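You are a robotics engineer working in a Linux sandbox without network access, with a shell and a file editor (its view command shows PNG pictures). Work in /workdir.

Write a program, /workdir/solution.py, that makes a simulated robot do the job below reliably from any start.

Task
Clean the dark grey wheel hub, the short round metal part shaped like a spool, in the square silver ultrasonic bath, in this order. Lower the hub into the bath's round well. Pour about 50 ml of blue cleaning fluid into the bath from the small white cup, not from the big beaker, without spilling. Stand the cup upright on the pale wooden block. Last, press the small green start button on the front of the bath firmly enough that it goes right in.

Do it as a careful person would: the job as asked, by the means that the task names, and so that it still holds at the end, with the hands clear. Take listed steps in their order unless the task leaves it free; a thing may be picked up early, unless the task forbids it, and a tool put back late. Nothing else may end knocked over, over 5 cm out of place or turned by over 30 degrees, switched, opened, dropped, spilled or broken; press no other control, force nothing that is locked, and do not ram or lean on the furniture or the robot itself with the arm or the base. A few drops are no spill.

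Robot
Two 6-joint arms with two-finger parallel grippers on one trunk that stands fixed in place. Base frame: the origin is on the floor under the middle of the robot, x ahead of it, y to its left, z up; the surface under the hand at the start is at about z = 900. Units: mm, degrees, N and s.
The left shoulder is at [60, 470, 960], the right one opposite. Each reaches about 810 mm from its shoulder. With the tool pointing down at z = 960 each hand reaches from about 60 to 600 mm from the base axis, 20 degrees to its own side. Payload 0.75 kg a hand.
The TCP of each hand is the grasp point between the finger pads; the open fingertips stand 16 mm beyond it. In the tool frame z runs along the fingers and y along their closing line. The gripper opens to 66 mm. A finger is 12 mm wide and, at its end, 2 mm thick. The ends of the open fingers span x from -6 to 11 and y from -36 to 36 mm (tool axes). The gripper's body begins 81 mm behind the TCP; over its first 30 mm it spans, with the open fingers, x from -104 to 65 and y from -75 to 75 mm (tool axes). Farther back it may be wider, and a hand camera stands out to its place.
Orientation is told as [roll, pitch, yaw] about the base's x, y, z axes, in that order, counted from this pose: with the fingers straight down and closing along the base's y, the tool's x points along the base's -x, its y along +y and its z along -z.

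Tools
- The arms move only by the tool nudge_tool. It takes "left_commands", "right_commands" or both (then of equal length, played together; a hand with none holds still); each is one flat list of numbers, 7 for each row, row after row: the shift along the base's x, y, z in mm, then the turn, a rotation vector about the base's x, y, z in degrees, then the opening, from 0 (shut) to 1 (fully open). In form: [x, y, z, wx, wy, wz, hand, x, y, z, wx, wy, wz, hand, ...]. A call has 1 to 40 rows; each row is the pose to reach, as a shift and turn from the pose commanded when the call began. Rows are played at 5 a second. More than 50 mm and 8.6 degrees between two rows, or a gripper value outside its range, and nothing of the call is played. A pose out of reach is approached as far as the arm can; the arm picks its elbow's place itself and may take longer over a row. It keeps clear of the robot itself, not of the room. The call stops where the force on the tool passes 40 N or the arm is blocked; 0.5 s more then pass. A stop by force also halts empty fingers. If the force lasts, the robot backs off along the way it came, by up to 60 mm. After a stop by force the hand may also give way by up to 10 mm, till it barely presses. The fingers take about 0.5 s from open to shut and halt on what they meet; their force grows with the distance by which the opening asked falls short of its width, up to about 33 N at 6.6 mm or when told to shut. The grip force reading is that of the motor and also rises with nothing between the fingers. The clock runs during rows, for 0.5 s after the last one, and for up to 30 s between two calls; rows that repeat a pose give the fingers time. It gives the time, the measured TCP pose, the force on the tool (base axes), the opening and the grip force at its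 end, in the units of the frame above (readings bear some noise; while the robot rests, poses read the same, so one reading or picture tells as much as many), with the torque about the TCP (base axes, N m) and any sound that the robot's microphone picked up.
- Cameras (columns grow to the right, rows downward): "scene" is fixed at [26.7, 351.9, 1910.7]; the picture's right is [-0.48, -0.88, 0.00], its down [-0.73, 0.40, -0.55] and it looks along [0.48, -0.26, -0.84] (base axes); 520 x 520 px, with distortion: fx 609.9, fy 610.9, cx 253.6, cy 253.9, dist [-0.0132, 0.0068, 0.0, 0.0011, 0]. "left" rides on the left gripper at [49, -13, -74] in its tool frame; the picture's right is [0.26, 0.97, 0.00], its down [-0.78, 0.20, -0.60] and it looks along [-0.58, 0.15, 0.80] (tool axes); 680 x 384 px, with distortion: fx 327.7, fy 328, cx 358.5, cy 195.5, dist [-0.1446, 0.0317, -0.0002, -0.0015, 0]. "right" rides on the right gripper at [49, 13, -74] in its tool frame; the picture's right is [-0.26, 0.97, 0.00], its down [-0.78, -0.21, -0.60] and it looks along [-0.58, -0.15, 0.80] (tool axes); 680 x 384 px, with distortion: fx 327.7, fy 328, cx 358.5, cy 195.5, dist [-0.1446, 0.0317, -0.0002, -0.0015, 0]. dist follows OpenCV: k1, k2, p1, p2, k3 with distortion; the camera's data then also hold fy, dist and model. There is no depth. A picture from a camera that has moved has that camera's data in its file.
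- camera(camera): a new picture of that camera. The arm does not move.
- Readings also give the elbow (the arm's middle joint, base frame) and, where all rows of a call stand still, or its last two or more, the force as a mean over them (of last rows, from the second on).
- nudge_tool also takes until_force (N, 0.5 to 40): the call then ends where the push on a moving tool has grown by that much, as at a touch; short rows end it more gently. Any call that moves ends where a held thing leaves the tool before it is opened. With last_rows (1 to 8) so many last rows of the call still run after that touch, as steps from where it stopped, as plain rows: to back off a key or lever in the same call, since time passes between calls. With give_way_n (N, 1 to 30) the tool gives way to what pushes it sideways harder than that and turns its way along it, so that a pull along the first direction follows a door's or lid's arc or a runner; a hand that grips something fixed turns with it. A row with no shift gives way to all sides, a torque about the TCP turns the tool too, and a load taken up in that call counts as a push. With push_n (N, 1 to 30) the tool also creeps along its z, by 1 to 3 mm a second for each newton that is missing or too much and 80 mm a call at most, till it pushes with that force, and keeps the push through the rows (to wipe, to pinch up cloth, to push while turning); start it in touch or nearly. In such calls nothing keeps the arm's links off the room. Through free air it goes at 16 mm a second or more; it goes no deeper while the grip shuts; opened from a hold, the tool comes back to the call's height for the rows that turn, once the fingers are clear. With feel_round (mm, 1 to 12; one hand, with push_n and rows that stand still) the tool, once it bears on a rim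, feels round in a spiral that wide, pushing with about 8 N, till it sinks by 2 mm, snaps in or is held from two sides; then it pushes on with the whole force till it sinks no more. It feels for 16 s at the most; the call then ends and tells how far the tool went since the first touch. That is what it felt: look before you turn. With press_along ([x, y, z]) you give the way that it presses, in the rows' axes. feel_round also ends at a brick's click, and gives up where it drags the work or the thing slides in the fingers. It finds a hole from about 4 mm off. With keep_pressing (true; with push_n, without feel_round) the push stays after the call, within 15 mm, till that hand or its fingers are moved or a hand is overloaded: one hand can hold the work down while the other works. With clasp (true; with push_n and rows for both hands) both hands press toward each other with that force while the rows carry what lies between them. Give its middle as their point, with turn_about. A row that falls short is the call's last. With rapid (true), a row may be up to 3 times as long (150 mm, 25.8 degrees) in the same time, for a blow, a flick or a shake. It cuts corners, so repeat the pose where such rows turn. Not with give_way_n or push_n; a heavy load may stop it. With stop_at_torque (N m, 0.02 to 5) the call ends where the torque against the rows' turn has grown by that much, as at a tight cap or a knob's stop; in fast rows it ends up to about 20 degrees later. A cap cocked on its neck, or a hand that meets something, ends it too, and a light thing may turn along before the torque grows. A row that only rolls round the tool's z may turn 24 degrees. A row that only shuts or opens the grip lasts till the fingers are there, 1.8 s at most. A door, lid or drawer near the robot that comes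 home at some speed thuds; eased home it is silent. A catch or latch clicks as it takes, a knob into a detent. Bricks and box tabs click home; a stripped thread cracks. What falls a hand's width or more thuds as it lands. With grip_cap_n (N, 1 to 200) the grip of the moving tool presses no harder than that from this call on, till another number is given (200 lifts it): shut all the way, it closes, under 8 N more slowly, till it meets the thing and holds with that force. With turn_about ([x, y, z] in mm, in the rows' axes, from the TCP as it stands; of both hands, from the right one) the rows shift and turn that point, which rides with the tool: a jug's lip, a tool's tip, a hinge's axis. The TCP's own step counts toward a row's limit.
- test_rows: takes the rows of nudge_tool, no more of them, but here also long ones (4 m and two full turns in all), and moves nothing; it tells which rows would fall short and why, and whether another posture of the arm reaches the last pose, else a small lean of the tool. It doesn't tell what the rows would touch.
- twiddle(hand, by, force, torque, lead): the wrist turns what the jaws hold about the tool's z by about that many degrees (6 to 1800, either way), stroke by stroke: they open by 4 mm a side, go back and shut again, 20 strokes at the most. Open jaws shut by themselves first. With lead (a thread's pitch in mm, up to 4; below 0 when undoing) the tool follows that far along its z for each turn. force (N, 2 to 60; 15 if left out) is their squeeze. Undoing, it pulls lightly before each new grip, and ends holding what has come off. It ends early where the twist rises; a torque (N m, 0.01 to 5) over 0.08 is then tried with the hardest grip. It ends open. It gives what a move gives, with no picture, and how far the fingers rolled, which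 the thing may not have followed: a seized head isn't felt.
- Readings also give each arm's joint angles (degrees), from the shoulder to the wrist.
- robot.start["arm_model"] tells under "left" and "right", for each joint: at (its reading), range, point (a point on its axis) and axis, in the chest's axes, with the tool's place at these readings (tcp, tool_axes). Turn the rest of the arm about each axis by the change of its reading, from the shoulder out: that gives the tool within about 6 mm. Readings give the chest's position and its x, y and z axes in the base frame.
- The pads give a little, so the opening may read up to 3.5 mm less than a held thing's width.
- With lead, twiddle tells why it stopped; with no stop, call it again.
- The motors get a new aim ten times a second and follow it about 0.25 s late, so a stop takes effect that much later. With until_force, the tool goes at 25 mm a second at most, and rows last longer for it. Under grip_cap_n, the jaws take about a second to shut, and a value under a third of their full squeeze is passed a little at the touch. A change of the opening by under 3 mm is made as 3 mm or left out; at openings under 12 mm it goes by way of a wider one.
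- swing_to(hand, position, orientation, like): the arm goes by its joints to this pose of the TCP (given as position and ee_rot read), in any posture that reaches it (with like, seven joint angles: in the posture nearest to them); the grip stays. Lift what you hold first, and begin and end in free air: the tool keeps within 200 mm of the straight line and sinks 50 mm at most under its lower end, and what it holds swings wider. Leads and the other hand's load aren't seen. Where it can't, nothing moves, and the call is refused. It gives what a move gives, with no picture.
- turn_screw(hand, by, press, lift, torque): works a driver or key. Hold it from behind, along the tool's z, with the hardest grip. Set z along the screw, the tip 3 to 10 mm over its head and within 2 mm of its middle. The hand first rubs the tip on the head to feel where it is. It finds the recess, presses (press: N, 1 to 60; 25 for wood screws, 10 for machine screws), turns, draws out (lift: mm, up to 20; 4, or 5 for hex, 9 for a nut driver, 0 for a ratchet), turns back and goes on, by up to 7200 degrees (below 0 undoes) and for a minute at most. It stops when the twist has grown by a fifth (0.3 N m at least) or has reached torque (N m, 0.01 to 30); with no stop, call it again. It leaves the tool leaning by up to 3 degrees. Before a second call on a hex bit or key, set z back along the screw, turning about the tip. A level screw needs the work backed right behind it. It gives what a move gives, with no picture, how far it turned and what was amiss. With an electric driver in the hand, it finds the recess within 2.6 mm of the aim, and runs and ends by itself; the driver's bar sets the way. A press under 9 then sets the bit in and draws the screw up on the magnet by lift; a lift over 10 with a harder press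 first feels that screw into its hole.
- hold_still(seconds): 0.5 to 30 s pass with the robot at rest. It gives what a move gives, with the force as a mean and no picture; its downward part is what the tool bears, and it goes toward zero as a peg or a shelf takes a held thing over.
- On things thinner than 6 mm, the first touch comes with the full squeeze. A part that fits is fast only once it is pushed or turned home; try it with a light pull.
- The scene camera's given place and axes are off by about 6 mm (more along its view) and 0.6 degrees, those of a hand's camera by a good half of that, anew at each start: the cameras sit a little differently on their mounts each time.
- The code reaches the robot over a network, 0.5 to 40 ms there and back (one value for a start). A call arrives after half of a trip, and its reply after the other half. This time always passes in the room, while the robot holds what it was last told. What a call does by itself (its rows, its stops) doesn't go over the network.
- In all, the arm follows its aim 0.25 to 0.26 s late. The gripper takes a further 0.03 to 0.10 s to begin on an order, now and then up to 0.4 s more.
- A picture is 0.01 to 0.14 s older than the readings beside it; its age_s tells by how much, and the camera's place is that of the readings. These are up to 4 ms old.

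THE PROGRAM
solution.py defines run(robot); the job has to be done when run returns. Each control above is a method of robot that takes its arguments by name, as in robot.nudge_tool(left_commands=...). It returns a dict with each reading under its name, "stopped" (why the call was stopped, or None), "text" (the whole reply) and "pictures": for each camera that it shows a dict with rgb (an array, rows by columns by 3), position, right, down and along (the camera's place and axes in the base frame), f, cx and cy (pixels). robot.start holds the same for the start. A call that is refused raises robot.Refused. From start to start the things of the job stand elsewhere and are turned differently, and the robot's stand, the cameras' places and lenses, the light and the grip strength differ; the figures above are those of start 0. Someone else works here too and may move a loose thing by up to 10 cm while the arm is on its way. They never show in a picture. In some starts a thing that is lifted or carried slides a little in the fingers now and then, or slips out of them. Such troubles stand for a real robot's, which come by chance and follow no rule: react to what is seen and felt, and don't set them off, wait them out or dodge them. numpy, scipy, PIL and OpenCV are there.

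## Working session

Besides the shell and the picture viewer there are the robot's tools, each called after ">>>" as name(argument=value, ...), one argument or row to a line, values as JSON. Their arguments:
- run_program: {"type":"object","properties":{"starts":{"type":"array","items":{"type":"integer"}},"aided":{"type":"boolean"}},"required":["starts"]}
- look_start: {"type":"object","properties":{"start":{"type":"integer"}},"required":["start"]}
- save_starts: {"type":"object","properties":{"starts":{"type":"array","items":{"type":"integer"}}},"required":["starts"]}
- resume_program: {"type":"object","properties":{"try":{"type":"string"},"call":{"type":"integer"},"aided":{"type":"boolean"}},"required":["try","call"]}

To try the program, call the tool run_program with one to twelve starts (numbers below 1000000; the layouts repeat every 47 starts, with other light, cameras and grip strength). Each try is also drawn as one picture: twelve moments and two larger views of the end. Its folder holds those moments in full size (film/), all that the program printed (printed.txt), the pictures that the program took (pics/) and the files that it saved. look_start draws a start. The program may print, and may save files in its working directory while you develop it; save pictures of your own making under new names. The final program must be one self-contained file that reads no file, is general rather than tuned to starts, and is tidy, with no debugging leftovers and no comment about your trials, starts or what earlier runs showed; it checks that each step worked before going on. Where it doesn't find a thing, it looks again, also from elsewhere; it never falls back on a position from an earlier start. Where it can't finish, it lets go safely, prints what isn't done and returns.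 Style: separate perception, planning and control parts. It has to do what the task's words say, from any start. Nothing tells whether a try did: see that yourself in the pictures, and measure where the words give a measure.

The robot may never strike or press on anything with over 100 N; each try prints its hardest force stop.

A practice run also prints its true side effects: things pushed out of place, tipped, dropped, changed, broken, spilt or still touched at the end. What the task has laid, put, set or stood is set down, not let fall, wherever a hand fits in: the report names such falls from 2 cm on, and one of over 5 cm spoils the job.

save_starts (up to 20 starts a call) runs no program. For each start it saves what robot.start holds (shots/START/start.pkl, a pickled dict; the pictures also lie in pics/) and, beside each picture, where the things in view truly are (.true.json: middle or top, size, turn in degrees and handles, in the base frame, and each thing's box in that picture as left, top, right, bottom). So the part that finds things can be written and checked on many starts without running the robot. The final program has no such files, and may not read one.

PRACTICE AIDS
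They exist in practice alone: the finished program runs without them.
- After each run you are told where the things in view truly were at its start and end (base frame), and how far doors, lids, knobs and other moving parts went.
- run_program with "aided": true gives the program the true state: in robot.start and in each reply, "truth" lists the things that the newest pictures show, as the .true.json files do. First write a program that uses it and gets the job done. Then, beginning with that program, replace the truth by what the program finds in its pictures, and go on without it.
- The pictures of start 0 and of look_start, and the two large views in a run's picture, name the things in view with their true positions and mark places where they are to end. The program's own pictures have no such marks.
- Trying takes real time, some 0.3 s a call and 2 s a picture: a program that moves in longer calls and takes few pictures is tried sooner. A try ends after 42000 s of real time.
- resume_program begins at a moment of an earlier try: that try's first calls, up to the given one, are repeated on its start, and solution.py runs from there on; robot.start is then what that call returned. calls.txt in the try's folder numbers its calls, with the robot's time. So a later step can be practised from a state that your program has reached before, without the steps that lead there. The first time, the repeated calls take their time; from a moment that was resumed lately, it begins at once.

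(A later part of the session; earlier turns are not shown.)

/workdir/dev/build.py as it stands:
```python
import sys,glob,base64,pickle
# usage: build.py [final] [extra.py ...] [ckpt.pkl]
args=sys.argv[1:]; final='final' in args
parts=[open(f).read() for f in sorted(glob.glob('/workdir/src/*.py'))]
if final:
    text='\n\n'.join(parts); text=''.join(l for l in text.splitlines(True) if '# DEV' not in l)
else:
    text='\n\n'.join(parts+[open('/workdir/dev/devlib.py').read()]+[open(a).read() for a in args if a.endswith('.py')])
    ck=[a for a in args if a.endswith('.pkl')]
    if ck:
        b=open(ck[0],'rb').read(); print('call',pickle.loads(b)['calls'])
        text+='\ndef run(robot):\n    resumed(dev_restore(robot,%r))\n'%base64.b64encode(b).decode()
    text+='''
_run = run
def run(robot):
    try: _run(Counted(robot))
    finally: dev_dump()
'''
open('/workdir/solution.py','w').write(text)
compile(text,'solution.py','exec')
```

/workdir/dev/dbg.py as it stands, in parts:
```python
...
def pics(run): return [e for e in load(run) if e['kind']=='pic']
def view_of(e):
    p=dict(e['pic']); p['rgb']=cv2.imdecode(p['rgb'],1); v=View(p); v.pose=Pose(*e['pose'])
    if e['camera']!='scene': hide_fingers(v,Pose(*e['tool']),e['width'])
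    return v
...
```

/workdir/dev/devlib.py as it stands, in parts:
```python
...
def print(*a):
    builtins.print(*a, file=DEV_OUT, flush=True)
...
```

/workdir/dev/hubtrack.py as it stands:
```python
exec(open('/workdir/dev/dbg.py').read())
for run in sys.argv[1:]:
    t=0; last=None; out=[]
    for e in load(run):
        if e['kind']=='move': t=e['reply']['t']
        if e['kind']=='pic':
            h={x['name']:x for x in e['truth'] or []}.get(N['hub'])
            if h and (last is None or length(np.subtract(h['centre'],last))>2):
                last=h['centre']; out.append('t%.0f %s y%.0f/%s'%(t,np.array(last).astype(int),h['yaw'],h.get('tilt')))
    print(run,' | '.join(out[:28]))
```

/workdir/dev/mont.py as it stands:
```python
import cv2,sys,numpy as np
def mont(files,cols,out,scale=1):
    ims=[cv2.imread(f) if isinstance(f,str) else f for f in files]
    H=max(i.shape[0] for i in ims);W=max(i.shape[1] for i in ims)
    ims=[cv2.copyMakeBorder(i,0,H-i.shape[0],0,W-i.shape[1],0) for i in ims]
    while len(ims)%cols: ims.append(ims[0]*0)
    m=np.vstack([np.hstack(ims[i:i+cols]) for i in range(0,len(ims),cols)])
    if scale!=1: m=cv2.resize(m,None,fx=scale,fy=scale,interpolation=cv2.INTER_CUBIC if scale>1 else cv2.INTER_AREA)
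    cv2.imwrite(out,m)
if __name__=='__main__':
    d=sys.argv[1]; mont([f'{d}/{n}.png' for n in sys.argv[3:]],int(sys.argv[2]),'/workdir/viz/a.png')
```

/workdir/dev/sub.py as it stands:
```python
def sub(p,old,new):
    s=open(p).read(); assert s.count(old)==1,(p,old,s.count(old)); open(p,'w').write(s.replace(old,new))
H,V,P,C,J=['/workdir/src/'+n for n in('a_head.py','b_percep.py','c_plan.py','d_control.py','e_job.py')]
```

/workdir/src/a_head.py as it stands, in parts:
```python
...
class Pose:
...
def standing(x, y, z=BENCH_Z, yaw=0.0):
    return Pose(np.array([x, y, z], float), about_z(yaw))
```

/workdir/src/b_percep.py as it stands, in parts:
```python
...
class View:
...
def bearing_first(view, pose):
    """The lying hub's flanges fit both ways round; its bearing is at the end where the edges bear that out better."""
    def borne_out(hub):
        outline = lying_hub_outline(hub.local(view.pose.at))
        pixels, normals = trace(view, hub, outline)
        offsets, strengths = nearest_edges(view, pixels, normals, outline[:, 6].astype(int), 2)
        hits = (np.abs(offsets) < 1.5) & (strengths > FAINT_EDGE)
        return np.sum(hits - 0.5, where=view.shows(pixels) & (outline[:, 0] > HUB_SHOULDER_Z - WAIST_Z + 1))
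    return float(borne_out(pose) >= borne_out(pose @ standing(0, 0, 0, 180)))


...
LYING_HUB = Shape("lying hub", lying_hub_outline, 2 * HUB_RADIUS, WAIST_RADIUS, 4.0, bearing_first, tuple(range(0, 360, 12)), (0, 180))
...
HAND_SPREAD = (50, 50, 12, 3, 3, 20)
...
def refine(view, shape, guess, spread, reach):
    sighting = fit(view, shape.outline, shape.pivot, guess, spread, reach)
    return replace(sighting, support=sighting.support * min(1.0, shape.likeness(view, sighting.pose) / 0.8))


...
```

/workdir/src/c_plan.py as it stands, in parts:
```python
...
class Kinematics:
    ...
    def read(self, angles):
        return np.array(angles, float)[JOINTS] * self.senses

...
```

>>> run_program(
  starts=[1003,1006,1012,1015,1018,1021],
  aided=true,
)

```text
start 1003: the program ran to its end; ended at 207 s after 130 calls; force stops 0; side effects: none; picture: runs/042_start1003/film.png
truly, at the start (base frame, mm): wheel hub with a proud bearing middle [264.0, 292.0, 922.0], turned -117.0 degrees; ultrasonic bath middle [705.0, 297.0, 973.0], turned -99.0 degrees; degreaser cup middle [283.0, 189.0, 935.0], turned 178.0 degrees; pine offcut middle [403.0, 29.0, 917.0], turned 160.0 degrees; ultrasonic bath start button middle [591.0, 248.0, 935.0], slid to -0.0 (shut 0.0, open 4.0); beaker of cleaning fluid middle [418.0, 480.0, 965.0], turned 90.0 degrees; oily rag middle [320.0, 394.0, 902.0], its own corners [[375.0, 367.0, 901.0], [373.0, 367.0, 903.0], [265.0, 369.0, 903.0], [266.0, 369.0, 901.0]], 72% lying open; tarnished brass strip middle [279.0, -365.0, 906.0], turned 90.0 degrees; hub bearing middle [264.0, 292.0, 950.0], slid to 0.0 (shut 0.0, open 9.0); greasy sprocket middle [310.0, -600.0, 901.0], turned 90.0 degrees; red charger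 lead middle [401.0, 665.0, 908.0]; rusty steel bar middle [338.0, -150.0, 906.0], turned -90.0 degrees; car charger dial middle [597.0, 708.0, 975.0], turned to 0.0 degrees (shut 0.0, open 140.0)
truly, at the end (base frame, mm): wheel hub with a proud bearing middle [670.0, 282.0, 999.0], turned -28.0 degrees; ultrasonic bath middle [705.0, 297.0, 973.0], turned -99.0 degrees; degreaser cup middle [283.0, 189.0, 935.0], turned 178.0 degrees; pine offcut middle [403.0, 29.0, 917.0], turned 160.0 degrees; ultrasonic bath start button middle [591.0, 248.0, 935.0], slid to -0.0 (shut 0.0, open 4.0); hub bearing middle [670.0, 282.0, 1026.0], slid to 0.0 (shut 0.0, open 9.0); earth strip middle [760.0, 326.0, 1315.0], turned -95.0 degrees; earth strips drawer middle [767.0, 313.0, 1323.0], slid to 0.0 (shut 0.0, open 115.0); ultrasonic bath plug middle [837.0, 250.0, 1080.0], turned -90.0 degrees; speaker strip middle [763.0, 209.0, 1315.0], turned -97.0 degrees; speaker strips drawer middle [767.0, 198.0, 1323.0], slid to 0.0 (shut 0.0, open 115.0); tarnished brass strip middle [279.0, -365.0, 906.0], turned 90.0 degrees; speaker relays drawer middle [767.0, 313.0, 1395.0], slid to 0.0 (shut 0.0, open 115.0); lamp strips drawer middle [767.0, 198.0, 1395.0], slid to 0.0 (shut 0.0, open 115.0); ultrasonic bath cord middle [824.0, 279.0, 938.0]; beaker of cleaning fluid middle [418.0, 480.0, 965.0], turned 90.0 degrees
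truly, parts that move: ultrasonic bath start button slides from 0 (shut) to 4 (open) mm: -0 at the start, -0 to -0 on the way, -0 at the end; hub bearing slides from 0 (shut) to 9 (open) mm: 0 at the start, 0 to 0 on the way, 0 at the end; car charger dial turns from 0 (shut) to 140 (open) degrees: 0 at the start, 0 to 0 on the way, 0 at the end; earth strips drawer slides from 0 (shut) to 115 (open) mm: 0 at the start, 0 to 0 on the way, 0 at the end; speaker strips drawer slides from 0 (shut) to 115 (open) mm: 0 at the start, 0 to 0 on the way, 0 at the end; speaker relays drawer slides from 0 (shut) to 115 (open) mm: 0 at the start, 0 to 0 on the way, 0 at the end; bench polisher switch turns from -14 (shut) to 14 (open) degrees: -14 at the start, -14 to -14 on the way, -14 at the end; wire wheel and mop turns from 0 (shut) to 360 (open) degrees: 0 at the start, 0 to 0 on the way, 0 at the end
SETBACK 39.8 the hub is no longer where it was
  closed on 30.8
  closed on 31.2
  closed on 29.3
DROP lean 88.09342394405911 900.8596224027119
SETBACK 91.4 forced drop
SETBACK 130.4 the hub is nowhere to be seen
  waist 39.1
  closed on 29.3
DONE t 207.2

start 1006: the program ran to its end; ended at 212 s after 144 calls; force stops 0; side effects: none; picture: runs/042_start1006/film.png
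truly, at the start (base frame, mm): wheel hub with a proud bearing middle [290.0, 211.0, 922.0], turned -87.0 degrees; ultrasonic bath middle [640.0, 77.0, 970.0], turned -95.0 degrees; degreaser cup middle [339.0, 86.0, 935.0], turned -109.0 degrees; pine offcut middle [399.0, -33.0, 917.0], turned 170.0 degrees; ultrasonic bath start button middle [528.0, 21.0, 935.0], slid to -0.0 (shut 0.0, open 4.0); beaker of cleaning fluid middle [418.0, 380.0, 965.0], turned 90.0 degrees; tarnished brass strip middle [279.0, -465.0, 906.0], turned 90.0 degrees; red charger lead middle [401.0, 565.0, 908.0]; red charger clip middle [438.0, 610.0, 946.0], turned 90.0 degrees; oily rag middle [320.0, 294.0, 902.0], its own corners [[375.0, 267.0, 901.0], [373.0, 267.0, 903.0], [265.0, 269.0, 903.0], [266.0, 269.0, 901.0]], 72% lying open; hub bearing middle [290.0, 211.0, 950.0], slid to 0.0 (shut 0.0, open 9.0); black charger clip middle [438.0, 690.0, 946.0], turned 90.0 degrees; rusty steel bar middle [338.0, -250.0, 906.0], turned -90.0 degrees; greasy sprocket middle [310.0, -700.0, 901.0], turned 90.0 degrees; car charger dial middle [597.0, 608.0, 975.0], turned to 0.0 degrees (shut 0.0, open 140.0); black charger lead middle [401.0, 735.0, 908.0]
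truly, at the end (base frame, mm): wheel hub with a proud bearing middle [626.0, 109.0, 996.0], turned -10.0 degrees; ultrasonic bath middle [640.0, 77.0, 970.0], turned -95.0 degrees; degreaser cup middle [339.0, 86.0, 935.0], turned -109.0 degrees; pine offcut middle [399.0, -33.0, 917.0], turned 170.0 degrees; ultrasonic bath start button middle [528.0, 21.0, 935.0], slid to -0.0 (shut 0.0, open 4.0); hub bearing middle [626.0, 109.0, 1024.0], slid to 0.0 (shut 0.0, open 9.0); ultrasonic bath plug middle [837.0, 150.0, 1080.0], turned -90.0 degrees; earth strips drawer middle [767.0, 213.0, 1323.0], slid to 0.0 (shut 0.0, open 115.0); speaker strips drawer middle [767.0, 98.0, 1323.0], slid to 0.0 (shut 0.0, open 115.0); tarnished brass strip middle [279.0, -465.0, 906.0], turned 90.0 degrees; rusty steel bar middle [338.0, -250.0, 906.0], turned -90.0 degrees; ultrasonic bath cord middle [806.0, 102.0, 946.0]; speaker relays drawer middle [767.0, 213.0, 1395.0], slid to 0.0 (shut 0.0, open 115.0); lamp strips drawer middle [767.0, 98.0, 1395.0], slid to 0.0 (shut 0.0, open 115.0); beaker of cleaning fluid middle [418.0, 380.0, 965.0], turned 90.0 degrees; bench polisher switch middle [565.0, -250.0, 934.0], turned to -14.0 degrees (shut -14.0, open 14.0)
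truly, parts that move: ultrasonic bath start button slides from 0 (shut) to 4 (open) mm: -0 at the start, -0 to -0 on the way, -0 at the end; hub bearing slides from 0 (shut) to 9 (open) mm: 0 at the start, 0 to 0 on the way, 0 at the end; car charger dial turns from 0 (shut) to 140 (open) degrees: 0 at the start, 0 to 0 on the way, 0 at the end; bench polisher switch turns from -14 (shut) to 14 (open) degrees: -14 at the start, -14 to -14 on the way, -14 at the end; wire wheel and mop turns from 0 (shut) to 360 (open) degrees: 0 at the start, 0 to 0 on the way, 0 at the end; earth strips drawer slides from 0 (shut) to 115 (open) mm: 0 at the start, 0 to 0 on the way, 0 at the end; speaker strips drawer slides from 0 (shut) to 115 (open) mm: 0 at the start, 0 to 0 on the way, 0 at the end; speaker relays drawer slides from 0 (shut) to 115 (open) mm: 0 at the start, 0 to 0 on the way, 0 at the end
SETBACK 28.1 the hub is no longer where it was
  closed on 31.1
  closed on 30.3
  closed on 29.2
DROP lean 87.35890491415338 899.6602165248704
SETBACK 78.3 forced drop
SETBACK 118.0 the hub is nowhere to be seen
  waist 39.2
  closed on 31.1
  closed on 31.1
  closed on 28.9
DONE t 211.5

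start 1012: the program ran to its end; ended at 343 s after 215 calls; force stops 0; side effects: hub shell was dropped, not set down; picture: runs/042_start1012/film.png
truly, at the start (base frame, mm): wheel hub with a proud bearing middle [313.0, 224.0, 922.0], turned 9.0 degrees; ultrasonic bath middle [616.0, 200.0, 970.0], turned -90.0 degrees; degreaser cup middle [449.0, 138.0, 935.0], turned 144.0 degrees; pine offcut middle [276.0, 61.0, 917.0], turned -156.0 degrees; beaker of cleaning fluid middle [418.0, 380.0, 965.0], turned 90.0 degrees; tarnished brass strip middle [279.0, -465.0, 906.0], turned 90.0 degrees; red charger lead middle [401.0, 565.0, 908.0]; oily rag middle [320.0, 294.0, 902.0], its own corners [[375.0, 267.0, 901.0], [373.0, 267.0, 903.0], [265.0, 269.0, 903.0], [266.0, 269.0, 901.0]], 72% lying open; hub bearing middle [313.0, 224.0, 950.0], slid to 0.0 (shut 0.0, open 9.0); black charger clip middle [438.0, 690.0, 946.0], turned 90.0 degrees; rusty steel bar middle [338.0, -250.0, 906.0], turned -90.0 degrees; greasy sprocket middle [310.0, -700.0, 901.0], turned 90.0 degrees; car charger dial middle [597.0, 608.0, 975.0], turned to 0.0 degrees (shut 0.0, open 140.0); black charger lead middle [401.0, 735.0, 908.0]; bench polisher switch middle [565.0, -250.0, 934.0], turned to -14.0 degrees (shut -14.0, open 14.0); wire wheel and mop middle [638.0, -250.0, 1030.0], turned to 0.0 degrees (shut 0.0, open 360.0)
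truly, at the end (base frame, mm): wheel hub with a proud bearing middle [357.0, 226.0, 932.0], turned -9.0 degrees; ultrasonic bath middle [616.0, 200.0, 970.0], turned -90.0 degrees; degreaser cup middle [449.0, 138.0, 935.0], turned 144.0 degrees; pine offcut middle [276.0, 61.0, 917.0], turned -156.0 degrees; ultrasonic bath start button middle [510.0, 135.0, 935.0], slid to -0.0 (shut 0.0, open 4.0); oily rag middle [320.0, 294.0, 902.0], its own corners [[375.0, 267.0, 901.0], [373.0, 267.0, 903.0], [265.0, 269.0, 903.0], [266.0, 269.0, 901.0]], 72% lying open; beaker of cleaning fluid middle [418.0, 380.0, 965.0], turned 90.0 degrees; tarnished brass strip middle [279.0, -465.0, 906.0], turned 90.0 degrees; wire wheel and mop middle [638.0, -250.0, 1030.0], turned to 0.0 degrees (shut 0.0, open 360.0); rusty steel bar middle [338.0, -250.0, 906.0], turned -90.0 degrees; bench polisher switch middle [565.0, -250.0, 934.0], turned to -14.0 degrees (shut -14.0, open 14.0); 6 mm drills box middle [725.0, -355.0, 1398.0], turned -97.0 degrees; red charger lead middle [401.0, 565.0, 908.0]; drill spray spray can middle [740.0, -454.0, 1417.0], turned -134.0 degrees; 5 mm drills box middle [731.0, -257.0, 1398.0], turned -92.0 degrees; red charger clip middle [438.0, 610.0, 946.0], turned 90.0 degrees
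truly, parts that move: hub bearing slides from 0 (shut) to 9 (open) mm: 0 at the start, 0 to 0 on the way, 0 at the end; car charger dial turns from 0 (shut) to 140 (open) degrees: 0 at the start, 0 to 0 on the way, 0 at the end; bench polisher switch turns from -14 (shut) to 14 (open) degrees: -14 at the start, -14 to -14 on the way, -14 at the end; wire wheel and mop turns from 0 (shut) to 360 (open) degrees: 0 at the start, 0 to 0 on the way, 0 at the end; drill chuck turns from 0 (shut) to 360 (open) degrees: 0 at the start, 0 to 0 on the way, 0 at the end; bell strips drawer slides from 0 (shut) to 115 (open) mm: 0 at the start, 0 to 0 on the way, 0 at the end; earth strips drawer slides from 0 (shut) to 115 (open) mm: 0 at the start, 0 to 0 on the way, 0 at the end; ultrasonic bath start button slides from 0 (shut) to 4 (open) mm: -0 at the start, -0 to -0 on the way, -0 at the end
  closed on 30.8
  closed on 31.2
  closed on 29.0
DROP lean 87.32803873440011 923.3622070973411
SETBACK 59.7 forced drop
SETBACK 101.9 the hub is nowhere to be seen
  waist 39.0
  closed on 31.0
  closed on 30.8
  closed on 29.0
SETBACK 170.9 the hub sits badly in the fingers
  closed on 30.0
  closed on 30.8
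  closed on 29.2
SETBACK 218.4 stopped in row 7 (left hand): the held thing left the tool; the commanded pose is now the measured one
SETBACK 259.1 the hub is nowhere to be seen
SETBACK 272.0 the hub does not lie where it seemed to
SETBACK 326.7 the hub is nowhere to be seen
SETBACK 339.6 the hub does not lie where it seemed to
NOT DONE lower the hub into the well

start 1015: the program ran to its end; ended at 188 s after 113 calls; force stops 0; side effects: none; picture: runs/042_start1015/film.png
truly, at the start (base frame, mm): wheel hub with a proud bearing middle [274.0, 95.0, 922.0], turned -152.0 degrees; ultrasonic bath middle [660.0, 157.0, 970.0], turned -103.0 degrees; degreaser cup middle [433.0, 187.0, 935.0], turned 164.0 degrees; pine offcut middle [474.0, -41.0, 917.0], turned -174.0 degrees; ultrasonic bath start button middle [541.0, 118.0, 935.0], slid to -0.0 (shut 0.0, open 4.0); beaker of cleaning fluid middle [418.0, 380.0, 965.0], turned 90.0 degrees; tarnished brass strip middle [279.0, -465.0, 906.0], turned 90.0 degrees; red charger lead middle [401.0, 565.0, 908.0]; red charger clip middle [438.0, 610.0, 946.0], turned 90.0 degrees; oily rag middle [320.0, 294.0, 902.0], its own corners [[375.0, 267.0, 901.0], [373.0, 267.0, 903.0], [265.0, 269.0, 903.0], [266.0, 269.0, 901.0]], 72% lying open; black charger clip middle [438.0, 690.0, 946.0], turned 90.0 degrees; rusty steel bar middle [338.0, -250.0, 906.0], turned -90.0 degrees; greasy sprocket middle [310.0, -700.0, 901.0], turned 90.0 degrees; car charger dial middle [597.0, 608.0, 975.0], turned to 0.0 degrees (shut 0.0, open 140.0); black charger lead middle [401.0, 735.0, 908.0]; bench polisher switch middle [565.0, -250.0, 934.0], turned to -14.0 degrees (shut -14.0, open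 14.0)
truly, at the end (base frame, mm): wheel hub with a proud bearing middle [632.0, 123.0, 996.0], turned -97.0 degrees; ultrasonic bath middle [659.0, 156.0, 970.0], turned -103.0 degrees; degreaser cup middle [433.0, 187.0, 935.0], turned 164.0 degrees; pine offcut middle [474.0, -41.0, 917.0], turned -174.0 degrees; ultrasonic bath start button middle [541.0, 117.0, 935.0], slid to -0.0 (shut 0.0, open 4.0); hub bearing middle [632.0, 123.0, 1024.0], slid to 0.0 (shut 0.0, open 9.0); speaker strip middle [763.0, 109.0, 1315.0], turned -97.0 degrees; earth strip middle [760.0, 226.0, 1315.0], turned -95.0 degrees; ultrasonic bath plug middle [837.0, 150.0, 1080.0], turned -90.0 degrees; speaker strips drawer middle [767.0, 98.0, 1323.0], slid to 0.0 (shut 0.0, open 115.0); earth strips drawer middle [767.0, 213.0, 1323.0], slid to 0.0 (shut 0.0, open 115.0); tarnished brass strip middle [279.0, -465.0, 906.0], turned 90.0 degrees; rusty steel bar middle [338.0, -250.0, 906.0], turned -90.0 degrees; beaker of cleaning fluid middle [418.0, 380.0, 965.0], turned 90.0 degrees; bell strips drawer middle [767.0, 328.0, 1323.0], slid to 0.0 (shut 0.0, open 115.0); lamp strips drawer middle [767.0, 98.0, 1395.0], slid to 0.0 (shut 0.0, open 115.0)
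truly, parts that move: ultrasonic bath start button slides from 0 (shut) to 4 (open) mm: -0 at the start, -0 to -0 on the way, -0 at the end; car charger dial turns from 0 (shut) to 140 (open) degrees: 0 at the start, 0 to 0 on the way, 0 at the end; bench polisher switch turns from -14 (shut) to 14 (open) degrees: -14 at the start, -14 to -14 on the way, -14 at the end; wire wheel and mop turns from 0 (shut) to 360 (open) degrees: 0 at the start, 0 to 0 on the way, 0 at the end; hub bearing slides from 0 (shut) to 9 (open) mm: 0 at the start, 0 to 0 on the way, 0 at the end; earth strips drawer slides from 0 (shut) to 115 (open) mm: 0 at the start, 0 to 0 on the way, 0 at the end; bell strips drawer slides from 0 (shut) to 115 (open) mm: 0 at the start, 0 to 0 on the way, 0 at the end; speaker strips drawer slides from 0 (shut) to 115 (open) mm: 0 at the start, 0 to 0 on the way, 0 at the end
  closed on 31.3
  closed on 29.2
DROP lean 87.35316841673693 905.5503747214952
SETBACK 52.0 forced drop
SETBACK 90.5 the hub is nowhere to be seen
  waist 39.3
SETBACK 118.7 stopped in row 23 (left hand): the held thing left the tool; the commanded pose is now the measured one
  closed on 29.2
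DONE t 188.0

start 1018: the program ran to its end; ended at 213 s after 111 calls; force stops 0; side effects: none; picture: runs/042_start1018/film.png
truly, at the start (base frame, mm): wheel hub with a proud bearing middle [249.0, 124.0, 922.0], turned -178.0 degrees; ultrasonic bath middle [575.0, 166.0, 970.0], turned -84.0 degrees; degreaser cup middle [402.0, 183.0, 935.0], turned 168.0 degrees; pine offcut middle [316.0, -45.0, 917.0], turned 31.0 degrees; ultrasonic bath start button middle [476.0, 90.0, 935.0], slid to -0.0 (shut 0.0, open 4.0); beaker of cleaning fluid middle [418.0, 380.0, 965.0], turned 90.0 degrees; tarnished brass strip middle [279.0, -465.0, 906.0], turned 90.0 degrees; red charger lead middle [401.0, 565.0, 908.0]; red charger clip middle [438.0, 610.0, 946.0], turned 90.0 degrees; oily rag middle [320.0, 294.0, 902.0], its own corners [[375.0, 267.0, 901.0], [373.0, 267.0, 903.0], [265.0, 269.0, 903.0], [266.0, 269.0, 901.0]], 72% lying open; black charger clip middle [438.0, 690.0, 946.0], turned 90.0 degrees; rusty steel bar middle [338.0, -250.0, 906.0], turned -90.0 degrees; greasy sprocket middle [310.0, -700.0, 901.0], turned 90.0 degrees; car charger dial middle [597.0, 608.0, 975.0], turned to 0.0 degrees (shut 0.0, open 140.0); black charger lead middle [401.0, 735.0, 908.0]; hub bearing middle [249.0, 124.0, 950.0], slid to 0.0 (shut 0.0, open 9.0)
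truly, at the end (base frame, mm): wheel hub with a proud bearing middle [276.0, 128.0, 935.0], turned 28.0 degrees; ultrasonic bath middle [575.0, 166.0, 970.0], turned -84.0 degrees; degreaser cup middle [402.0, 183.0, 935.0], turned 168.0 degrees; pine offcut middle [316.0, -45.0, 917.0], turned 31.0 degrees; ultrasonic bath start button middle [476.0, 90.0, 935.0], slid to -0.0 (shut 0.0, open 4.0); tarnished brass strip middle [279.0, -465.0, 906.0], turned 90.0 degrees; rusty steel bar middle [338.0, -250.0, 906.0], turned -90.0 degrees; oily rag middle [320.0, 294.0, 902.0], its own corners [[375.0, 267.0, 901.0], [373.0, 267.0, 903.0], [265.0, 269.0, 903.0], [266.0, 269.0, 901.0]], 72% lying open; beaker of cleaning fluid middle [418.0, 380.0, 965.0], turned 90.0 degrees; bench polisher switch middle [565.0, -250.0, 934.0], turned to -14.0 degrees (shut -14.0, open 14.0); wire wheel and mop middle [638.0, -250.0, 1030.0], turned to 0.0 degrees (shut 0.0, open 360.0); greasy sprocket middle [310.0, -700.0, 901.0], turned 90.0 degrees; red charger lead middle [401.0, 565.0, 908.0]
truly, parts that move: ultrasonic bath start button slides from 0 (shut) to 4 (open) mm: -0 at the start, -0 to -0 on the way, -0 at the end; car charger dial turns from 0 (shut) to 140 (open) degrees: 0 at the start, 0 to 0 on the way, 0 at the end; hub bearing slides from 0 (shut) to 9 (open) mm: 0 at the start, 0 to 0 on the way, 0 at the end; bench polisher switch turns from -14 (shut) to 14 (open) degrees: -14 at the start, -14 to -14 on the way, -14 at the end; wire wheel and mop turns from 0 (shut) to 360 (open) degrees: 0 at the start, 0 to 0 on the way, 0 at the end; earth strips drawer slides from 0 (shut) to 115 (open) mm: 0 at the start, 0 to 0 on the way, 0 at the end; speaker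 strips drawer slides from 0 (shut) to 115 (open) mm: 0 at the start, 0 to 0 on the way, 0 at the end; speaker relays drawer slides from 0 (shut) to 115 (open) mm: 0 at the start, 0 to 0 on the way, 0 at the end
  closed on 29.1
DROP lean 87.99517874060612 927.7471953969296
SETBACK 49.2 forced drop
SETBACK 84.7 the hub is nowhere to be seen
SETBACK 84.7 there is no way to find the hub
SETBACK 123.2 the hub is nowhere to be seen
SETBACK 127.8 the hub does not lie where it seemed to
SETBACK 166.6 the hub is nowhere to be seen
SETBACK 166.6 there is no way to find the hub
SETBACK 205.3 the hub is nowhere to be seen
SETBACK 210.2 the hub does not lie where it seemed to
NOT DONE lower the hub into the well

start 1021: the program ran to its end; ended at 285 s after 141 calls; force stops 0; side effects: hub shell was dropped, not set down; picture: runs/042_start1021/film.png
truly, at the start (base frame, mm): wheel hub with a proud bearing middle [270.0, 69.0, 922.0], turned 79.0 degrees; ultrasonic bath middle [714.0, 202.0, 970.0], turned -108.0 degrees; degreaser cup middle [404.0, 134.0, 935.0], turned -170.0 degrees; pine offcut middle [397.0, -95.0, 917.0], turned 62.0 degrees; ultrasonic bath start button middle [593.0, 173.0, 935.0], slid to -0.0 (shut 0.0, open 4.0); tarnished brass strip middle [279.0, -515.0, 906.0], turned 90.0 degrees; red charger clip middle [438.0, 560.0, 946.0], turned 90.0 degrees; beaker of cleaning fluid middle [418.0, 330.0, 965.0], turned 90.0 degrees; red charger lead middle [401.0, 515.0, 908.0]; black charger clip middle [438.0, 640.0, 946.0], turned 90.0 degrees; rusty steel bar middle [338.0, -300.0, 906.0], turned -90.0 degrees; oily rag middle [320.0, 244.0, 902.0], its own corners [[375.0, 217.0, 901.0], [373.0, 217.0, 903.0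], [265.0, 219.0, 903.0], [266.0, 219.0, 901.0]], 72% lying open; black charger lead middle [401.0, 685.0, 908.0]; car charger dial middle [597.0, 558.0, 975.0], turned to 0.0 degrees (shut 0.0, open 140.0); greasy sprocket middle [310.0, -750.0, 901.0], turned 90.0 degrees; bench polisher switch middle [565.0, -300.0, 934.0], turned to -14.0 degrees (shut -14.0, open 14.0)
truly, at the end (base frame, mm): wheel hub with a proud bearing middle [393.0, 111.0, 922.0], turned -26.0 degrees; ultrasonic bath middle [714.0, 202.0, 970.0], turned -108.0 degrees; degreaser cup middle [487.0, 82.0, 935.0], turned -110.0 degrees; pine offcut middle [397.0, -95.0, 917.0], turned 62.0 degrees; ultrasonic bath start button middle [593.0, 173.0, 935.0], slid to -0.0 (shut 0.0, open 4.0); hub bearing middle [393.0, 111.0, 950.0], slid to 0.0 (shut 0.0, open 9.0); rusty steel bar middle [338.0, -300.0, 906.0], turned -90.0 degrees; tarnished brass strip middle [279.0, -515.0, 906.0], turned 90.0 degrees; oily rag middle [320.0, 244.0, 902.0], its own corners [[375.0, 217.0, 901.0], [373.0, 217.0, 903.0], [265.0, 219.0, 903.0], [266.0, 219.0, 901.0]], 72% lying open; bench polisher switch middle [565.0, -300.0, 934.0], turned to -14.0 degrees (shut -14.0, open 14.0); wire wheel and mop middle [638.0, -300.0, 1030.0], turned to 0.0 degrees (shut 0.0, open 360.0); beaker of cleaning fluid middle [418.0, 330.0, 965.0], turned 90.0 degrees
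truly, parts that move: ultrasonic bath start button slides from 0 (shut) to 4 (open) mm: -0 at the start, -0 to -0 on the way, -0 at the end; car charger dial turns from 0 (shut) to 140 (open) degrees: 0 at the start, 0 to 0 on the way, 0 at the end; bench polisher switch turns from -14 (shut) to 14 (open) degrees: -14 at the start, -14 to -14 on the way, -14 at the end; wire wheel and mop turns from 0 (shut) to 360 (open) degrees: 0 at the start, 0 to 0 on the way, 0 at the end; hub bearing slides from 0 (shut) to 9 (open) mm: 0 at the start, 0 to 0 on the way, 0 at the end; bell strips drawer slides from 0 (shut) to 115 (open) mm: 0 at the start, 0 to 0 on the way, 0 at the end; earth strips drawer slides from 0 (shut) to 115 (open) mm: 0 at the start, 0 to 0 on the way, 0 at the end; speaker strips drawer slides from 0 (shut) to 115 (open) mm: 0 at the start, 0 to 0 on the way, 0 at the end
  closed on 31.2
  closed on 30.8
  closed on 29.2
DROP lean 88.5330305545858 907.6646626606433
SETBACK 69.2 forced drop
SETBACK 109.5 the hub is nowhere to be seen
  waist 38.8
SETBACK 133.3 stopped in row 7 (left hand): the held thing left the tool; the commanded pose is now the measured one
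SETBACK 173.6 the hub is nowhere to be seen
SETBACK 185.9 the hub does not lie where it seemed to
SETBACK 226.1 the hub is nowhere to be seen
SETBACK 226.1 there is no way to find the hub
SETBACK 274.3 the hub is nowhere to be seen
SETBACK 274.3 there is no way to find the hub
NOT DONE lower the hub into the well
```

```bash
cd /workdir && for s in 1012 1018 1021; do echo == $s; grep -h "fallen\|lying hub" runs/042_start$s/out.txt | cut -c1-260; done; python3 dev/hubtrack.py 42.1012 42.1021 42.1015
```

```text
== 1012
  fallen [[235.0, 530.0], [285.0, 235.0], [325.0, 225.0], [415.0, 265.0]] [([440.0, 258.0], 109, 0.78), ([440.0, 258.0], 109, 0.78), ([446.0, 254.0], 95, 0.64), ([444.0, 258.0], -154, 0.63)]
 p26 left lying hub  at [437.5 257.1 899.8] lean 1.6 sup 0.97 view 1.00 true [440.0, 259.0, 933.0] err [-3. -2.  9.]
 p27 left lying hub  at [436.4 253.1 900.2] lean 1.1 sup 0.90 view 1.00 true [440.0, 259.0, 933.0] err [-4. -6.  9.]
 p28 left lying hub  at [436.5 251.3 900.6] lean 0.6 sup 0.80 view 0.95 true [440.0, 259.0, 933.0] err [-4. -8. 10.]
 p29 left lying hub  at [437.3 250.  900.2] lean 0.1 sup 0.83 view 0.91 true [440.0, 259.0, 933.0] err [-3. -9.  9.]
 p30 left lying hub held at [435.7 252.4 922.3] lean 1.1 sup 0.00 view 0.00 true [438.0, 261.0, 955.0] err [-2. -9.  9.]
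  fallen [[240.0, 525.0], [260.0, 615.0], [280.0, 230.0], [325.0, 235.0]] [([354.0, 230.0], 174, 0.67), ([354.0, 230.0], 174, 0.67), ([345.0, 232.0], -133, 0.65), ([356.0, 223.0], 84, 0.64)]
 p69 left lying hub  at [348.5 217.7 899. ] lean 0.0 sup 0.42 view 1.00 true [357.0, 226.0, 932.0] err [ -8.  -8. -10.]
  fallen [[220.0, 555.0], [275.0, 615.0], [285.0, 235.0], [325.0, 235.0]] [([354.0, 220.0], -144, 0.66), ([353.0, 230.0], 175, 0.65), ([353.0, 230.0], 175, 0.65), ([344.0, 232.0], -133, 0.65)]
 p82 left lying hub  at [367.4 218.7 885.1] lean 1.5 sup 0.44 view 1.00 true [357.0, 226.0, 932.0] err [ 10.  -7. -24.]
== 1018
  fallen [[275.0, 110.0]] [([274.0, 111.0], -80, 0.53), ([274.0, 111.0], -80, 0.53), ([276.0, 110.0], 137, 0.52), ([276.0, 110.0], 137, 0.52)]
  fallen [[275.0, 110.0]] [([273.0, 115.0], 73, 0.6), ([275.0, 112.0], -61, 0.54), ([271.0, 114.0], -156, 0.52), ([276.0, 110.0], 137, 0.52)]
 p32 left lying hub  at [273.6 118.5 897.9] lean 1.4 sup 0.37 view 1.00 true [276.0, 128.0, 935.0] err [ -2. -10.   7.]
  fallen [[275.0, 110.0]] [([273.0, 115.0], 73, 0.59), ([274.0, 112.0], -60, 0.57), ([274.0, 111.0], -80, 0.54), ([271.0, 114.0], -155, 0.52)]
  fallen [[275.0, 110.0]] [([273.0, 115.0], 73, 0.61), ([274.0, 111.0], -80, 0.55), ([271.0, 114.0], -156, 0.53), ([279.0, 100.0], 57, 0.5)]
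 p51 left lying hub  at [280.  127.3 889. ] lean 0.7 sup 0.46 view 1.00 true [276.0, 128.0, 935.0] err [ 4. -1. -2.]
== 1021
  fallen [[285.0, 90.0], [325.0, 190.0], [515.0, -330.0]] [([325.0, 167.0], 117, 0.84), ([325.0, 167.0], 116, 0.83), ([540.0, -295.0], -50, 0.55), ([540.0, -295.0], -50, 0.55)]
 p27 left lying hub  at [329.  169.9 898.8] lean 1.5 sup 0.90 view 1.00 true [319.0, 169.0, 933.0] err [10.  1. 10.]
 p28 left lying hub  at [329.1 172.3 900.5] lean 1.2 sup 0.86 view 1.00 true [319.0, 169.0, 933.0] err [10.  3. 12.]
 p29 left lying hub  at [328.5 173.6 900.5] lean 0.7 sup 0.86 view 0.94 true [319.0, 169.0, 933.0] err [ 9.  5. 11.]
 p30 left lying hub  at [328.1 173.7 900.3] lean 0.5 sup 0.82 view 0.93 true [319.0, 169.0, 933.0] err [ 9.  5. 11.]
 p31 left lying hub held at [347.9 147.6 915.6] lean 19.3 sup 0.58 view 0.56 true [319.0, 170.0, 958.0] err [ 29. -22.   1.]
  fallen [[285.0, 95.0], [400.0, 135.0], [515.0, -330.0], [515.0, 60.0]] [([502.0, 73.0], -3, 0.61), ([502.0, 73.0], -3, 0.6), ([376.0, 107.0], -2, 0.56), ([484.0, 70.0], -23, 0.56)]
 p41 left lying hub  at [528.3  58.4 877.7] lean 0.7 sup 0.43 view 1.00 true [393.0, 111.0, 922.0] err [135. -53. -22.]
  fallen [[285.0, 95.0], [400.0, 135.0], [515.0, 60.0], [520.0, -330.0]] [([554.0, -306.0], -29, 0.58), ([540.0, -327.0], 109, 0.57), ([481.0, 89.0], -2, 0.56), ([556.0, -301.0], -19, 0.56)]
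  fallen [[285.0, 90.0], [400.0, 135.0], [515.0, 60.0], [520.0, -330.0]] [([552.0, -328.0], 13, 0.58), ([540.0, -296.0], -46, 0.58), ([502.0, 74.0], -1, 0.57), ([502.0, 74.0], -1, 0.57)]
42.1012 t3 [313 224 922] y9/0 | t31 [314 222 922] y9/0 | t51 [314 223 949] y10/0 | t66 [440 259 933] y-160/88 | t128 [438 261 955] y-160/88 | t143 [297 234 922] y139/0 | t156 [298 231 922] y140/0 | t168 [297 230 949] y140/1 | t171 [436 249 943] y-149/0 | t172 [436 250 949] y-149/0 | t173 [437 248 947] y-149/0 | t181 [438 248 922] y-149/0 | t209 [438 252 922] y-149/0 | t214 [438 251 948] y-150/1 | t224 [357 226 932] y-9/180
42.1021 t3 [270  69 922] y79/0 | t57 [270  68 946] y79/1 | t77 [319 169 933] y-158/91 | t130 [319 170 958] y-154/90 | t141 [393 111 922] y-26/0
42.1015 t3 [274  95 922] y-152/0 | t43 [273  94 946] y-152/0 | t58 [308 198 933] y103/92 | t112 [308 198 957] y103/92 | t126 [246  67 922] y-131/0 | t166 [247  71 945] y-131/1 | t169 [448  74 944] y-111/0 | t174 [ 636  166 1099] y-97/9 | t179 [632 124 996] y-97/0
```

```bash
cd /workdir && cat > /tmp/s.py <<'E'
exec(open('/workdir/dev/sub.py').read())
sub(V,'return float(borne_out(pose) >= borne_out(pose @ standing(0, 0, 0, 180)))','return 1.0 if borne_out(pose) >= borne_out(pose @ standing(0, 0, 0, 180)) else 0.65')
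E
python3 /tmp/s.py; cat > /tmp/l.py <<'E'
exec(open('/workdir/dev/dbg.py').read())
for run in ('41.1000','41.1006','41.1009','42.1003','42.1006','42.1012','42.1015','42.1021'):
    out=[]
    for k,e in enumerate(pics(run)):
        for f in e['fits']:
            if f[0]=='lying hub':
                v=view_of(e); p=Pose(f[1],f[2]); q=p@standing(0,0,0,180)
                a=refine(v,LYING_HUB,p,HAND_SPREAD,4); b=refine(v,LYING_HUB,q,HAND_SPREAD,4)
                out.append('%d%s %.2f/%.2f'%(k,f[5][:1],a.support,b.support))
    print(run,' | '.join(out))
E
python3 /tmp/l.py; python3 dev/build.py
```

```text
41.1000 27 0.81/0.62 | 28 0.85/0.57 | 29 0.82/0.55 | 30 0.94/0.56 | 31h 0.93/0.45
41.1006 25 0.59/0.69 | 26 0.64/0.80 | 27 0.77/0.65 | 37 0.87/0.60 | 38 0.67/0.82 | 39 0.91/0.50 | 40 0.84/0.81
41.1009 21 0.91/0.61 | 22 0.87/0.63 | 23 0.93/0.58 | 24 0.99/0.56 | 25h 0.91/0.46
42.1003 33 0.88/0.69 | 34 0.87/0.57 | 35 0.94/0.59 | 36 0.95/0.57 | 37h 0.97/0.50
42.1006 30 0.71/0.62 | 31 0.90/0.57 | 32 0.89/0.54 | 33 0.87/0.49 | 34h 0.95/0.47
42.1012 26 0.97/0.68 | 27 0.86/0.68 | 28 0.80/0.70 | 29 0.82/0.84 | 30h 0.84/0.91 | 69 0.45/0.26 | 82 0.43/0.30
42.1015 23 0.76/0.58 | 24 0.91/0.52 | 25 0.90/0.53 | 26 0.92/0.51 | 27h 1.00/0.50
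42.1021 27 0.90/0.74 | 28 0.86/0.61 | 29 0.85/0.71 | 30 0.76/0.82 | 31h 0.52/0.48 | 41 0.44/0.28
```

>>> run_program(
  starts=[973,1024,1025,1027,1028,1030,1031,1033,1036,1040,1047,1050],
  aided=true,
)

```text
start 973: the program ran to its end; ended at 124 s after 90 calls; force stops 0; side effects: none; picture: runs/043_start973/film.png
truly, at the start (base frame, mm): wheel hub with a proud bearing middle [294.0, 119.0, 922.0], turned -15.0 degrees; ultrasonic bath middle [579.0, 191.0, 970.0], turned -88.0 degrees; degreaser cup middle [413.0, 151.0, 935.0], turned -18.0 degrees; pine offcut middle [324.0, -26.0, 917.0], turned -76.0 degrees; ultrasonic bath start button middle [475.0, 122.0, 935.0], slid to -0.0 (shut 0.0, open 4.0); beaker of cleaning fluid middle [418.0, 380.0, 965.0], turned 90.0 degrees; tarnished brass strip middle [279.0, -465.0, 906.0], turned 90.0 degrees; red charger lead middle [401.0, 565.0, 908.0]; red charger clip middle [438.0, 610.0, 946.0], turned 90.0 degrees; oily rag middle [320.0, 294.0, 902.0], its own corners [[375.0, 267.0, 901.0], [373.0, 267.0, 903.0], [265.0, 269.0, 903.0], [266.0, 269.0, 901.0]], 72% lying open; black charger clip middle [438.0, 690.0, 946.0], turned 90.0 degrees; rusty steel bar middle [338.0, -250.0, 906.0], turned -90.0 degrees; greasy sprocket middle [310.0, -700.0, 901.0], turned 90.0 degrees; car charger dial middle [597.0, 608.0, 975.0], turned to 0.0 degrees (shut 0.0, open 140.0); black charger lead middle [401.0, 735.0, 908.0]; hub bearing middle [294.0, 119.0, 950.0], slid to 0.0 (shut 0.0, open 9.0)
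truly, at the end (base frame, mm): wheel hub with a proud bearing middle [597.0, 220.0, 996.0], turned 11.0 degrees; ultrasonic bath middle [579.0, 191.0, 970.0], turned -88.0 degrees; degreaser cup middle [324.0, -29.0, 969.0], turned -42.0 degrees; pine offcut middle [324.0, -26.0, 917.0], turned -76.0 degrees; ultrasonic bath start button middle [476.0, 122.0, 935.0], slid to -0.0 (shut 0.0, open 4.0); hub bearing middle [597.0, 220.0, 1024.0], slid to 0.0 (shut 0.0, open 9.0); oily rag middle [320.0, 294.0, 902.0], its own corners [[375.0, 267.0, 901.0], [373.0, 267.0, 903.0], [265.0, 269.0, 903.0], [266.0, 269.0, 901.0]], 72% lying open; beaker of cleaning fluid middle [418.0, 380.0, 965.0], turned 90.0 degrees; tarnished brass strip middle [279.0, -465.0, 906.0], turned 90.0 degrees; rusty steel bar middle [338.0, -250.0, 906.0], turned -90.0 degrees; bench polisher switch middle [565.0, -250.0, 934.0], turned to -14.0 degrees (shut -14.0, open 14.0); wire wheel and mop middle [638.0, -250.0, 1030.0], turned to 0.0 degrees (shut 0.0, open 360.0); ultrasonic bath cord middle [775.0, 173.0, 939.0]; ultrasonic bath plug middle [837.0, 150.0, 1080.0], turned -90.0 degrees; greasy sprocket middle [310.0, -700.0, 901.0], turned 90.0 degrees; speaker strip middle [763.0, 109.0, 1315.0], turned -97.0 degrees
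truly, parts that move: ultrasonic bath start button slides from 0 (shut) to 4 (open) mm: -0 at the start, -0 to 4 on the way, -0 at the end; car charger dial turns from 0 (shut) to 140 (open) degrees: 0 at the start, 0 to 0 on the way, 0 at the end; hub bearing slides from 0 (shut) to 9 (open) mm: 0 at the start, 0 to 0 on the way, 0 at the end; bench polisher switch turns from -14 (shut) to 14 (open) degrees: -14 at the start, -14 to -14 on the way, -14 at the end; wire wheel and mop turns from 0 (shut) to 360 (open) degrees: 0 at the start, 0 to 0 on the way, 0 at the end; earth strips drawer slides from 0 (shut) to 115 (open) mm: 0 at the start, 0 to 0 on the way, 0 at the end; speaker strips drawer slides from 0 (shut) to 115 (open) mm: 0 at the start, 0 to 0 on the way, 0 at the end; bell strips drawer slides from 0 (shut) to 115 (open) mm: 0 at the start, 0 to 0 on the way, 0 at the end
  closed on 31.3
  closed on 29.2
POUR t 104.3 V 79.9 last 68.3
LEFT 31.9 poured 48.0 t 111.1
PRESS 0 [ 2.2 -2.8 -2.9] True [-13.4, 10.5, 1.7] t 121.7
DONE t 123.6

start 1024: the program ran to its end; ended at 169 s after 127 calls; force stops 0; side effects: none; picture: runs/043_start1024/film.png
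truly, at the start (base frame, mm): wheel hub with a proud bearing middle [274.0, 93.0, 922.0], turned -167.0 degrees; ultrasonic bath middle [676.0, 224.0, 970.0], turned -97.0 degrees; degreaser cup middle [443.0, 109.0, 935.0], turned 115.0 degrees; pine offcut middle [292.0, -39.0, 917.0], turned -9.0 degrees; ultrasonic bath start button middle [564.0, 172.0, 935.0], slid to -0.0 (shut 0.0, open 4.0); tarnished brass strip middle [279.0, -515.0, 906.0], turned 90.0 degrees; red charger clip middle [438.0, 560.0, 946.0], turned 90.0 degrees; beaker of cleaning fluid middle [418.0, 330.0, 965.0], turned 90.0 degrees; red charger lead middle [401.0, 515.0, 908.0]; black charger clip middle [438.0, 640.0, 946.0], turned 90.0 degrees; rusty steel bar middle [338.0, -300.0, 906.0], turned -90.0 degrees; oily rag middle [320.0, 244.0, 902.0], its own corners [[375.0, 217.0, 901.0], [373.0, 217.0, 903.0], [265.0, 219.0, 903.0], [266.0, 219.0, 901.0]], 72% lying open; black charger lead middle [401.0, 685.0, 908.0]; car charger dial middle [597.0, 558.0, 975.0], turned to 0.0 degrees (shut 0.0, open 140.0); greasy sprocket middle [310.0, -750.0, 901.0], turned 90.0 degrees; bench polisher switch middle [565.0, -300.0, 934.0], turned to -14.0 degrees (shut -14.0, open 14.0)
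truly, at the end (base frame, mm): wheel hub with a proud bearing middle [659.0, 197.0, 996.0], turned -138.0 degrees; ultrasonic bath middle [679.0, 224.0, 970.0], turned -96.0 degrees; degreaser cup middle [294.0, -37.0, 969.0], turned 83.0 degrees; pine offcut middle [292.0, -39.0, 917.0], turned -9.0 degrees; ultrasonic bath start button middle [567.0, 170.0, 935.0], slid to -0.0 (shut 0.0, open 4.0); hub bearing middle [659.0, 197.0, 1024.0], slid to 0.0 (shut 0.0, open 9.0); beaker of cleaning fluid middle [418.0, 330.0, 965.0], turned 90.0 degrees; oily rag middle [320.0, 244.0, 902.0], its own corners [[375.0, 217.0, 901.0], [373.0, 217.0, 903.0], [265.0, 219.0, 903.0], [266.0, 219.0, 901.0]], 72% lying open; rusty steel bar middle [338.0, -300.0, 906.0], turned -90.0 degrees; tarnished brass strip middle [279.0, -515.0, 906.0], turned 90.0 degrees; ultrasonic bath cord middle [814.0, 150.0, 940.0]; ultrasonic bath plug middle [837.0, 100.0, 1080.0], turned -90.0 degrees; earth strip middle [760.0, 176.0, 1315.0], turned -95.0 degrees; red charger lead middle [401.0, 515.0, 908.0]; bench polisher switch middle [565.0, -300.0, 934.0], turned to -14.0 degrees (shut -14.0, open 14.0); earth strips drawer middle [767.0, 162.0, 1323.0], slid to 0.0 (shut 0.0, open 115.0)
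truly, parts that move: ultrasonic bath start button slides from 0 (shut) to 4 (open) mm: -0 at the start, -0 to 4 on the way, -0 at the end; car charger dial turns from 0 (shut) to 140 (open) degrees: 0 at the start, 0 to 0 on the way, 0 at the end; bench polisher switch turns from -14 (shut) to 14 (open) degrees: -14 at the start, -14 to -14 on the way, -14 at the end; wire wheel and mop turns from 0 (shut) to 360 (open) degrees: 0 at the start, 0 to 0 on the way, 0 at the end; hub bearing slides from 0 (shut) to 9 (open) mm: 0 at the start, 0 to 0 on the way, 0 at the end; bell strips drawer slides from 0 (shut) to 115 (open) mm: 0 at the start, 0 to 0 on the way, 0 at the end; earth strips drawer slides from 0 (shut) to 115 (open) mm: 0 at the start, 0 to 0 on the way, 0 at the end; trailer strips drawer slides from 0 (shut) to 115 (open) mm: 0 at the start, 0 to 0 on the way, 0 at the end
  closed on 29.3
SETBACK 52.3 the hub sits badly in the fingers
  closed on 29.6
POUR t 148.4 V 84.2 last 66.7
LEFT 30.4 poured 53.8 t 156.0
PRESS 0 [ 3.  -0.5 -3.1] True [-16.9, 13.7, 1.9] t 167.1
DONE t 169.0

start 1025: the program ran to its end; ended at 118 s after 84 calls; force stops 0; side effects: none; picture: runs/043_start1025/film.png
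truly, at the start (base frame, mm): wheel hub with a proud bearing middle [350.0, 171.0, 922.0], turned -14.0 degrees; ultrasonic bath middle [666.0, 250.0, 970.0], turned -90.0 degrees; degreaser cup middle [519.0, 74.0, 935.0], turned -122.0 degrees; pine offcut middle [342.0, -19.0, 917.0], turned -141.0 degrees; ultrasonic bath start button middle [560.0, 185.0, 935.0], slid to -0.0 (shut 0.0, open 4.0); tarnished brass strip middle [329.0, -415.0, 906.0], turned 90.0 degrees; beaker of cleaning fluid middle [468.0, 430.0, 965.0], turned 90.0 degrees; oily rag middle [370.0, 344.0, 902.0], its own corners [[425.0, 317.0, 901.0], [423.0, 317.0, 903.0], [315.0, 319.0, 903.0], [316.0, 319.0, 901.0]], 72% lying open; greasy sprocket middle [360.0, -650.0, 901.0], turned 90.0 degrees; red charger lead middle [451.0, 615.0, 908.0]; red charger clip middle [488.0, 660.0, 946.0], turned 90.0 degrees; hub bearing middle [350.0, 171.0, 950.0], slid to 0.0 (shut 0.0, open 9.0); rusty steel bar middle [388.0, -200.0, 906.0], turned -90.0 degrees; black charger lead middle [451.0, 785.0, 908.0]; car charger dial middle [647.0, 658.0, 975.0], turned to 0.0 degrees (shut 0.0, open 140.0); drill chuck middle [568.0, -800.0, 1243.0], turned to 0.0 degrees (shut 0.0, open 360.0)
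truly, at the end (base frame, mm): wheel hub with a proud bearing middle [655.0, 209.0, 996.0], turned 0.0 degrees; ultrasonic bath middle [668.0, 250.0, 970.0], turned -89.0 degrees; degreaser cup middle [342.0, -19.0, 969.0], turned -143.0 degrees; pine offcut middle [342.0, -19.0, 917.0], turned -141.0 degrees; ultrasonic bath start button middle [563.0, 184.0, 935.0], slid to -0.0 (shut 0.0, open 4.0); hub bearing middle [655.0, 209.0, 1024.0], slid to 0.0 (shut 0.0, open 9.0); oily rag middle [370.0, 344.0, 902.0], its own corners [[425.0, 317.0, 901.0], [423.0, 317.0, 903.0], [315.0, 319.0, 903.0], [316.0, 319.0, 901.0]], 72% lying open; beaker of cleaning fluid middle [468.0, 430.0, 965.0], turned 90.0 degrees; tarnished brass strip middle [329.0, -415.0, 906.0], turned 90.0 degrees; rusty steel bar middle [388.0, -200.0, 906.0], turned -90.0 degrees; ultrasonic bath cord middle [849.0, 225.0, 938.0]; ultrasonic bath plug middle [887.0, 200.0, 1080.0], turned -90.0 degrees; greasy sprocket middle [360.0, -650.0, 901.0], turned 90.0 degrees; bench polisher switch middle [615.0, -200.0, 934.0], turned to -14.0 degrees (shut -14.0, open 14.0); speaker strips drawer middle [817.0, 148.0, 1323.0], slid to 0.0 (shut 0.0, open 115.0); earth strips drawer middle [817.0, 262.0, 1323.0], slid to 0.0 (shut 0.0, open 115.0)
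truly, parts that move: ultrasonic bath start button slides from 0 (shut) to 4 (open) mm: -0 at the start, -0 to 4 on the way, -0 at the end; hub bearing slides from 0 (shut) to 9 (open) mm: 0 at the start, 0 to 0 on the way, 0 at the end; car charger dial turns from 0 (shut) to 140 (open) degrees: 0 at the start, 0 to 0 on the way, 0 at the end; drill chuck turns from 0 (shut) to 360 (open) degrees: 0 at the start, 0 to 0 on the way, 0 at the end; earth strips drawer slides from 0 (shut) to 115 (open) mm: 0 at the start, 0 to 0 on the way, 0 at the end; bell strips drawer slides from 0 (shut) to 115 (open) mm: 0 at the start, 0 to 0 on the way, 0 at the end; speaker strips drawer slides from 0 (shut) to 115 (open) mm: 0 at the start, 0 to 0 on the way, 0 at the end; bench polisher switch turns from -14 (shut) to 14 (open) degrees: -14 at the start, -14 to -14 on the way, -14 at the end
  closed on 30.2
  closed on 29.1
POUR t 96.5 V 71.8 last 71.5
LEFT 22.8 poured 49.0 t 105.1
PRESS 0 [ 2.7 -1.2 -6.4] True [-17.5, 9.1, 1.1] t 116.2
DONE t 118.1

start 1027: the program ran to its end; ended at 138 s after 94 calls; force stops 0; side effects: none; picture: runs/043_start1027/film.png
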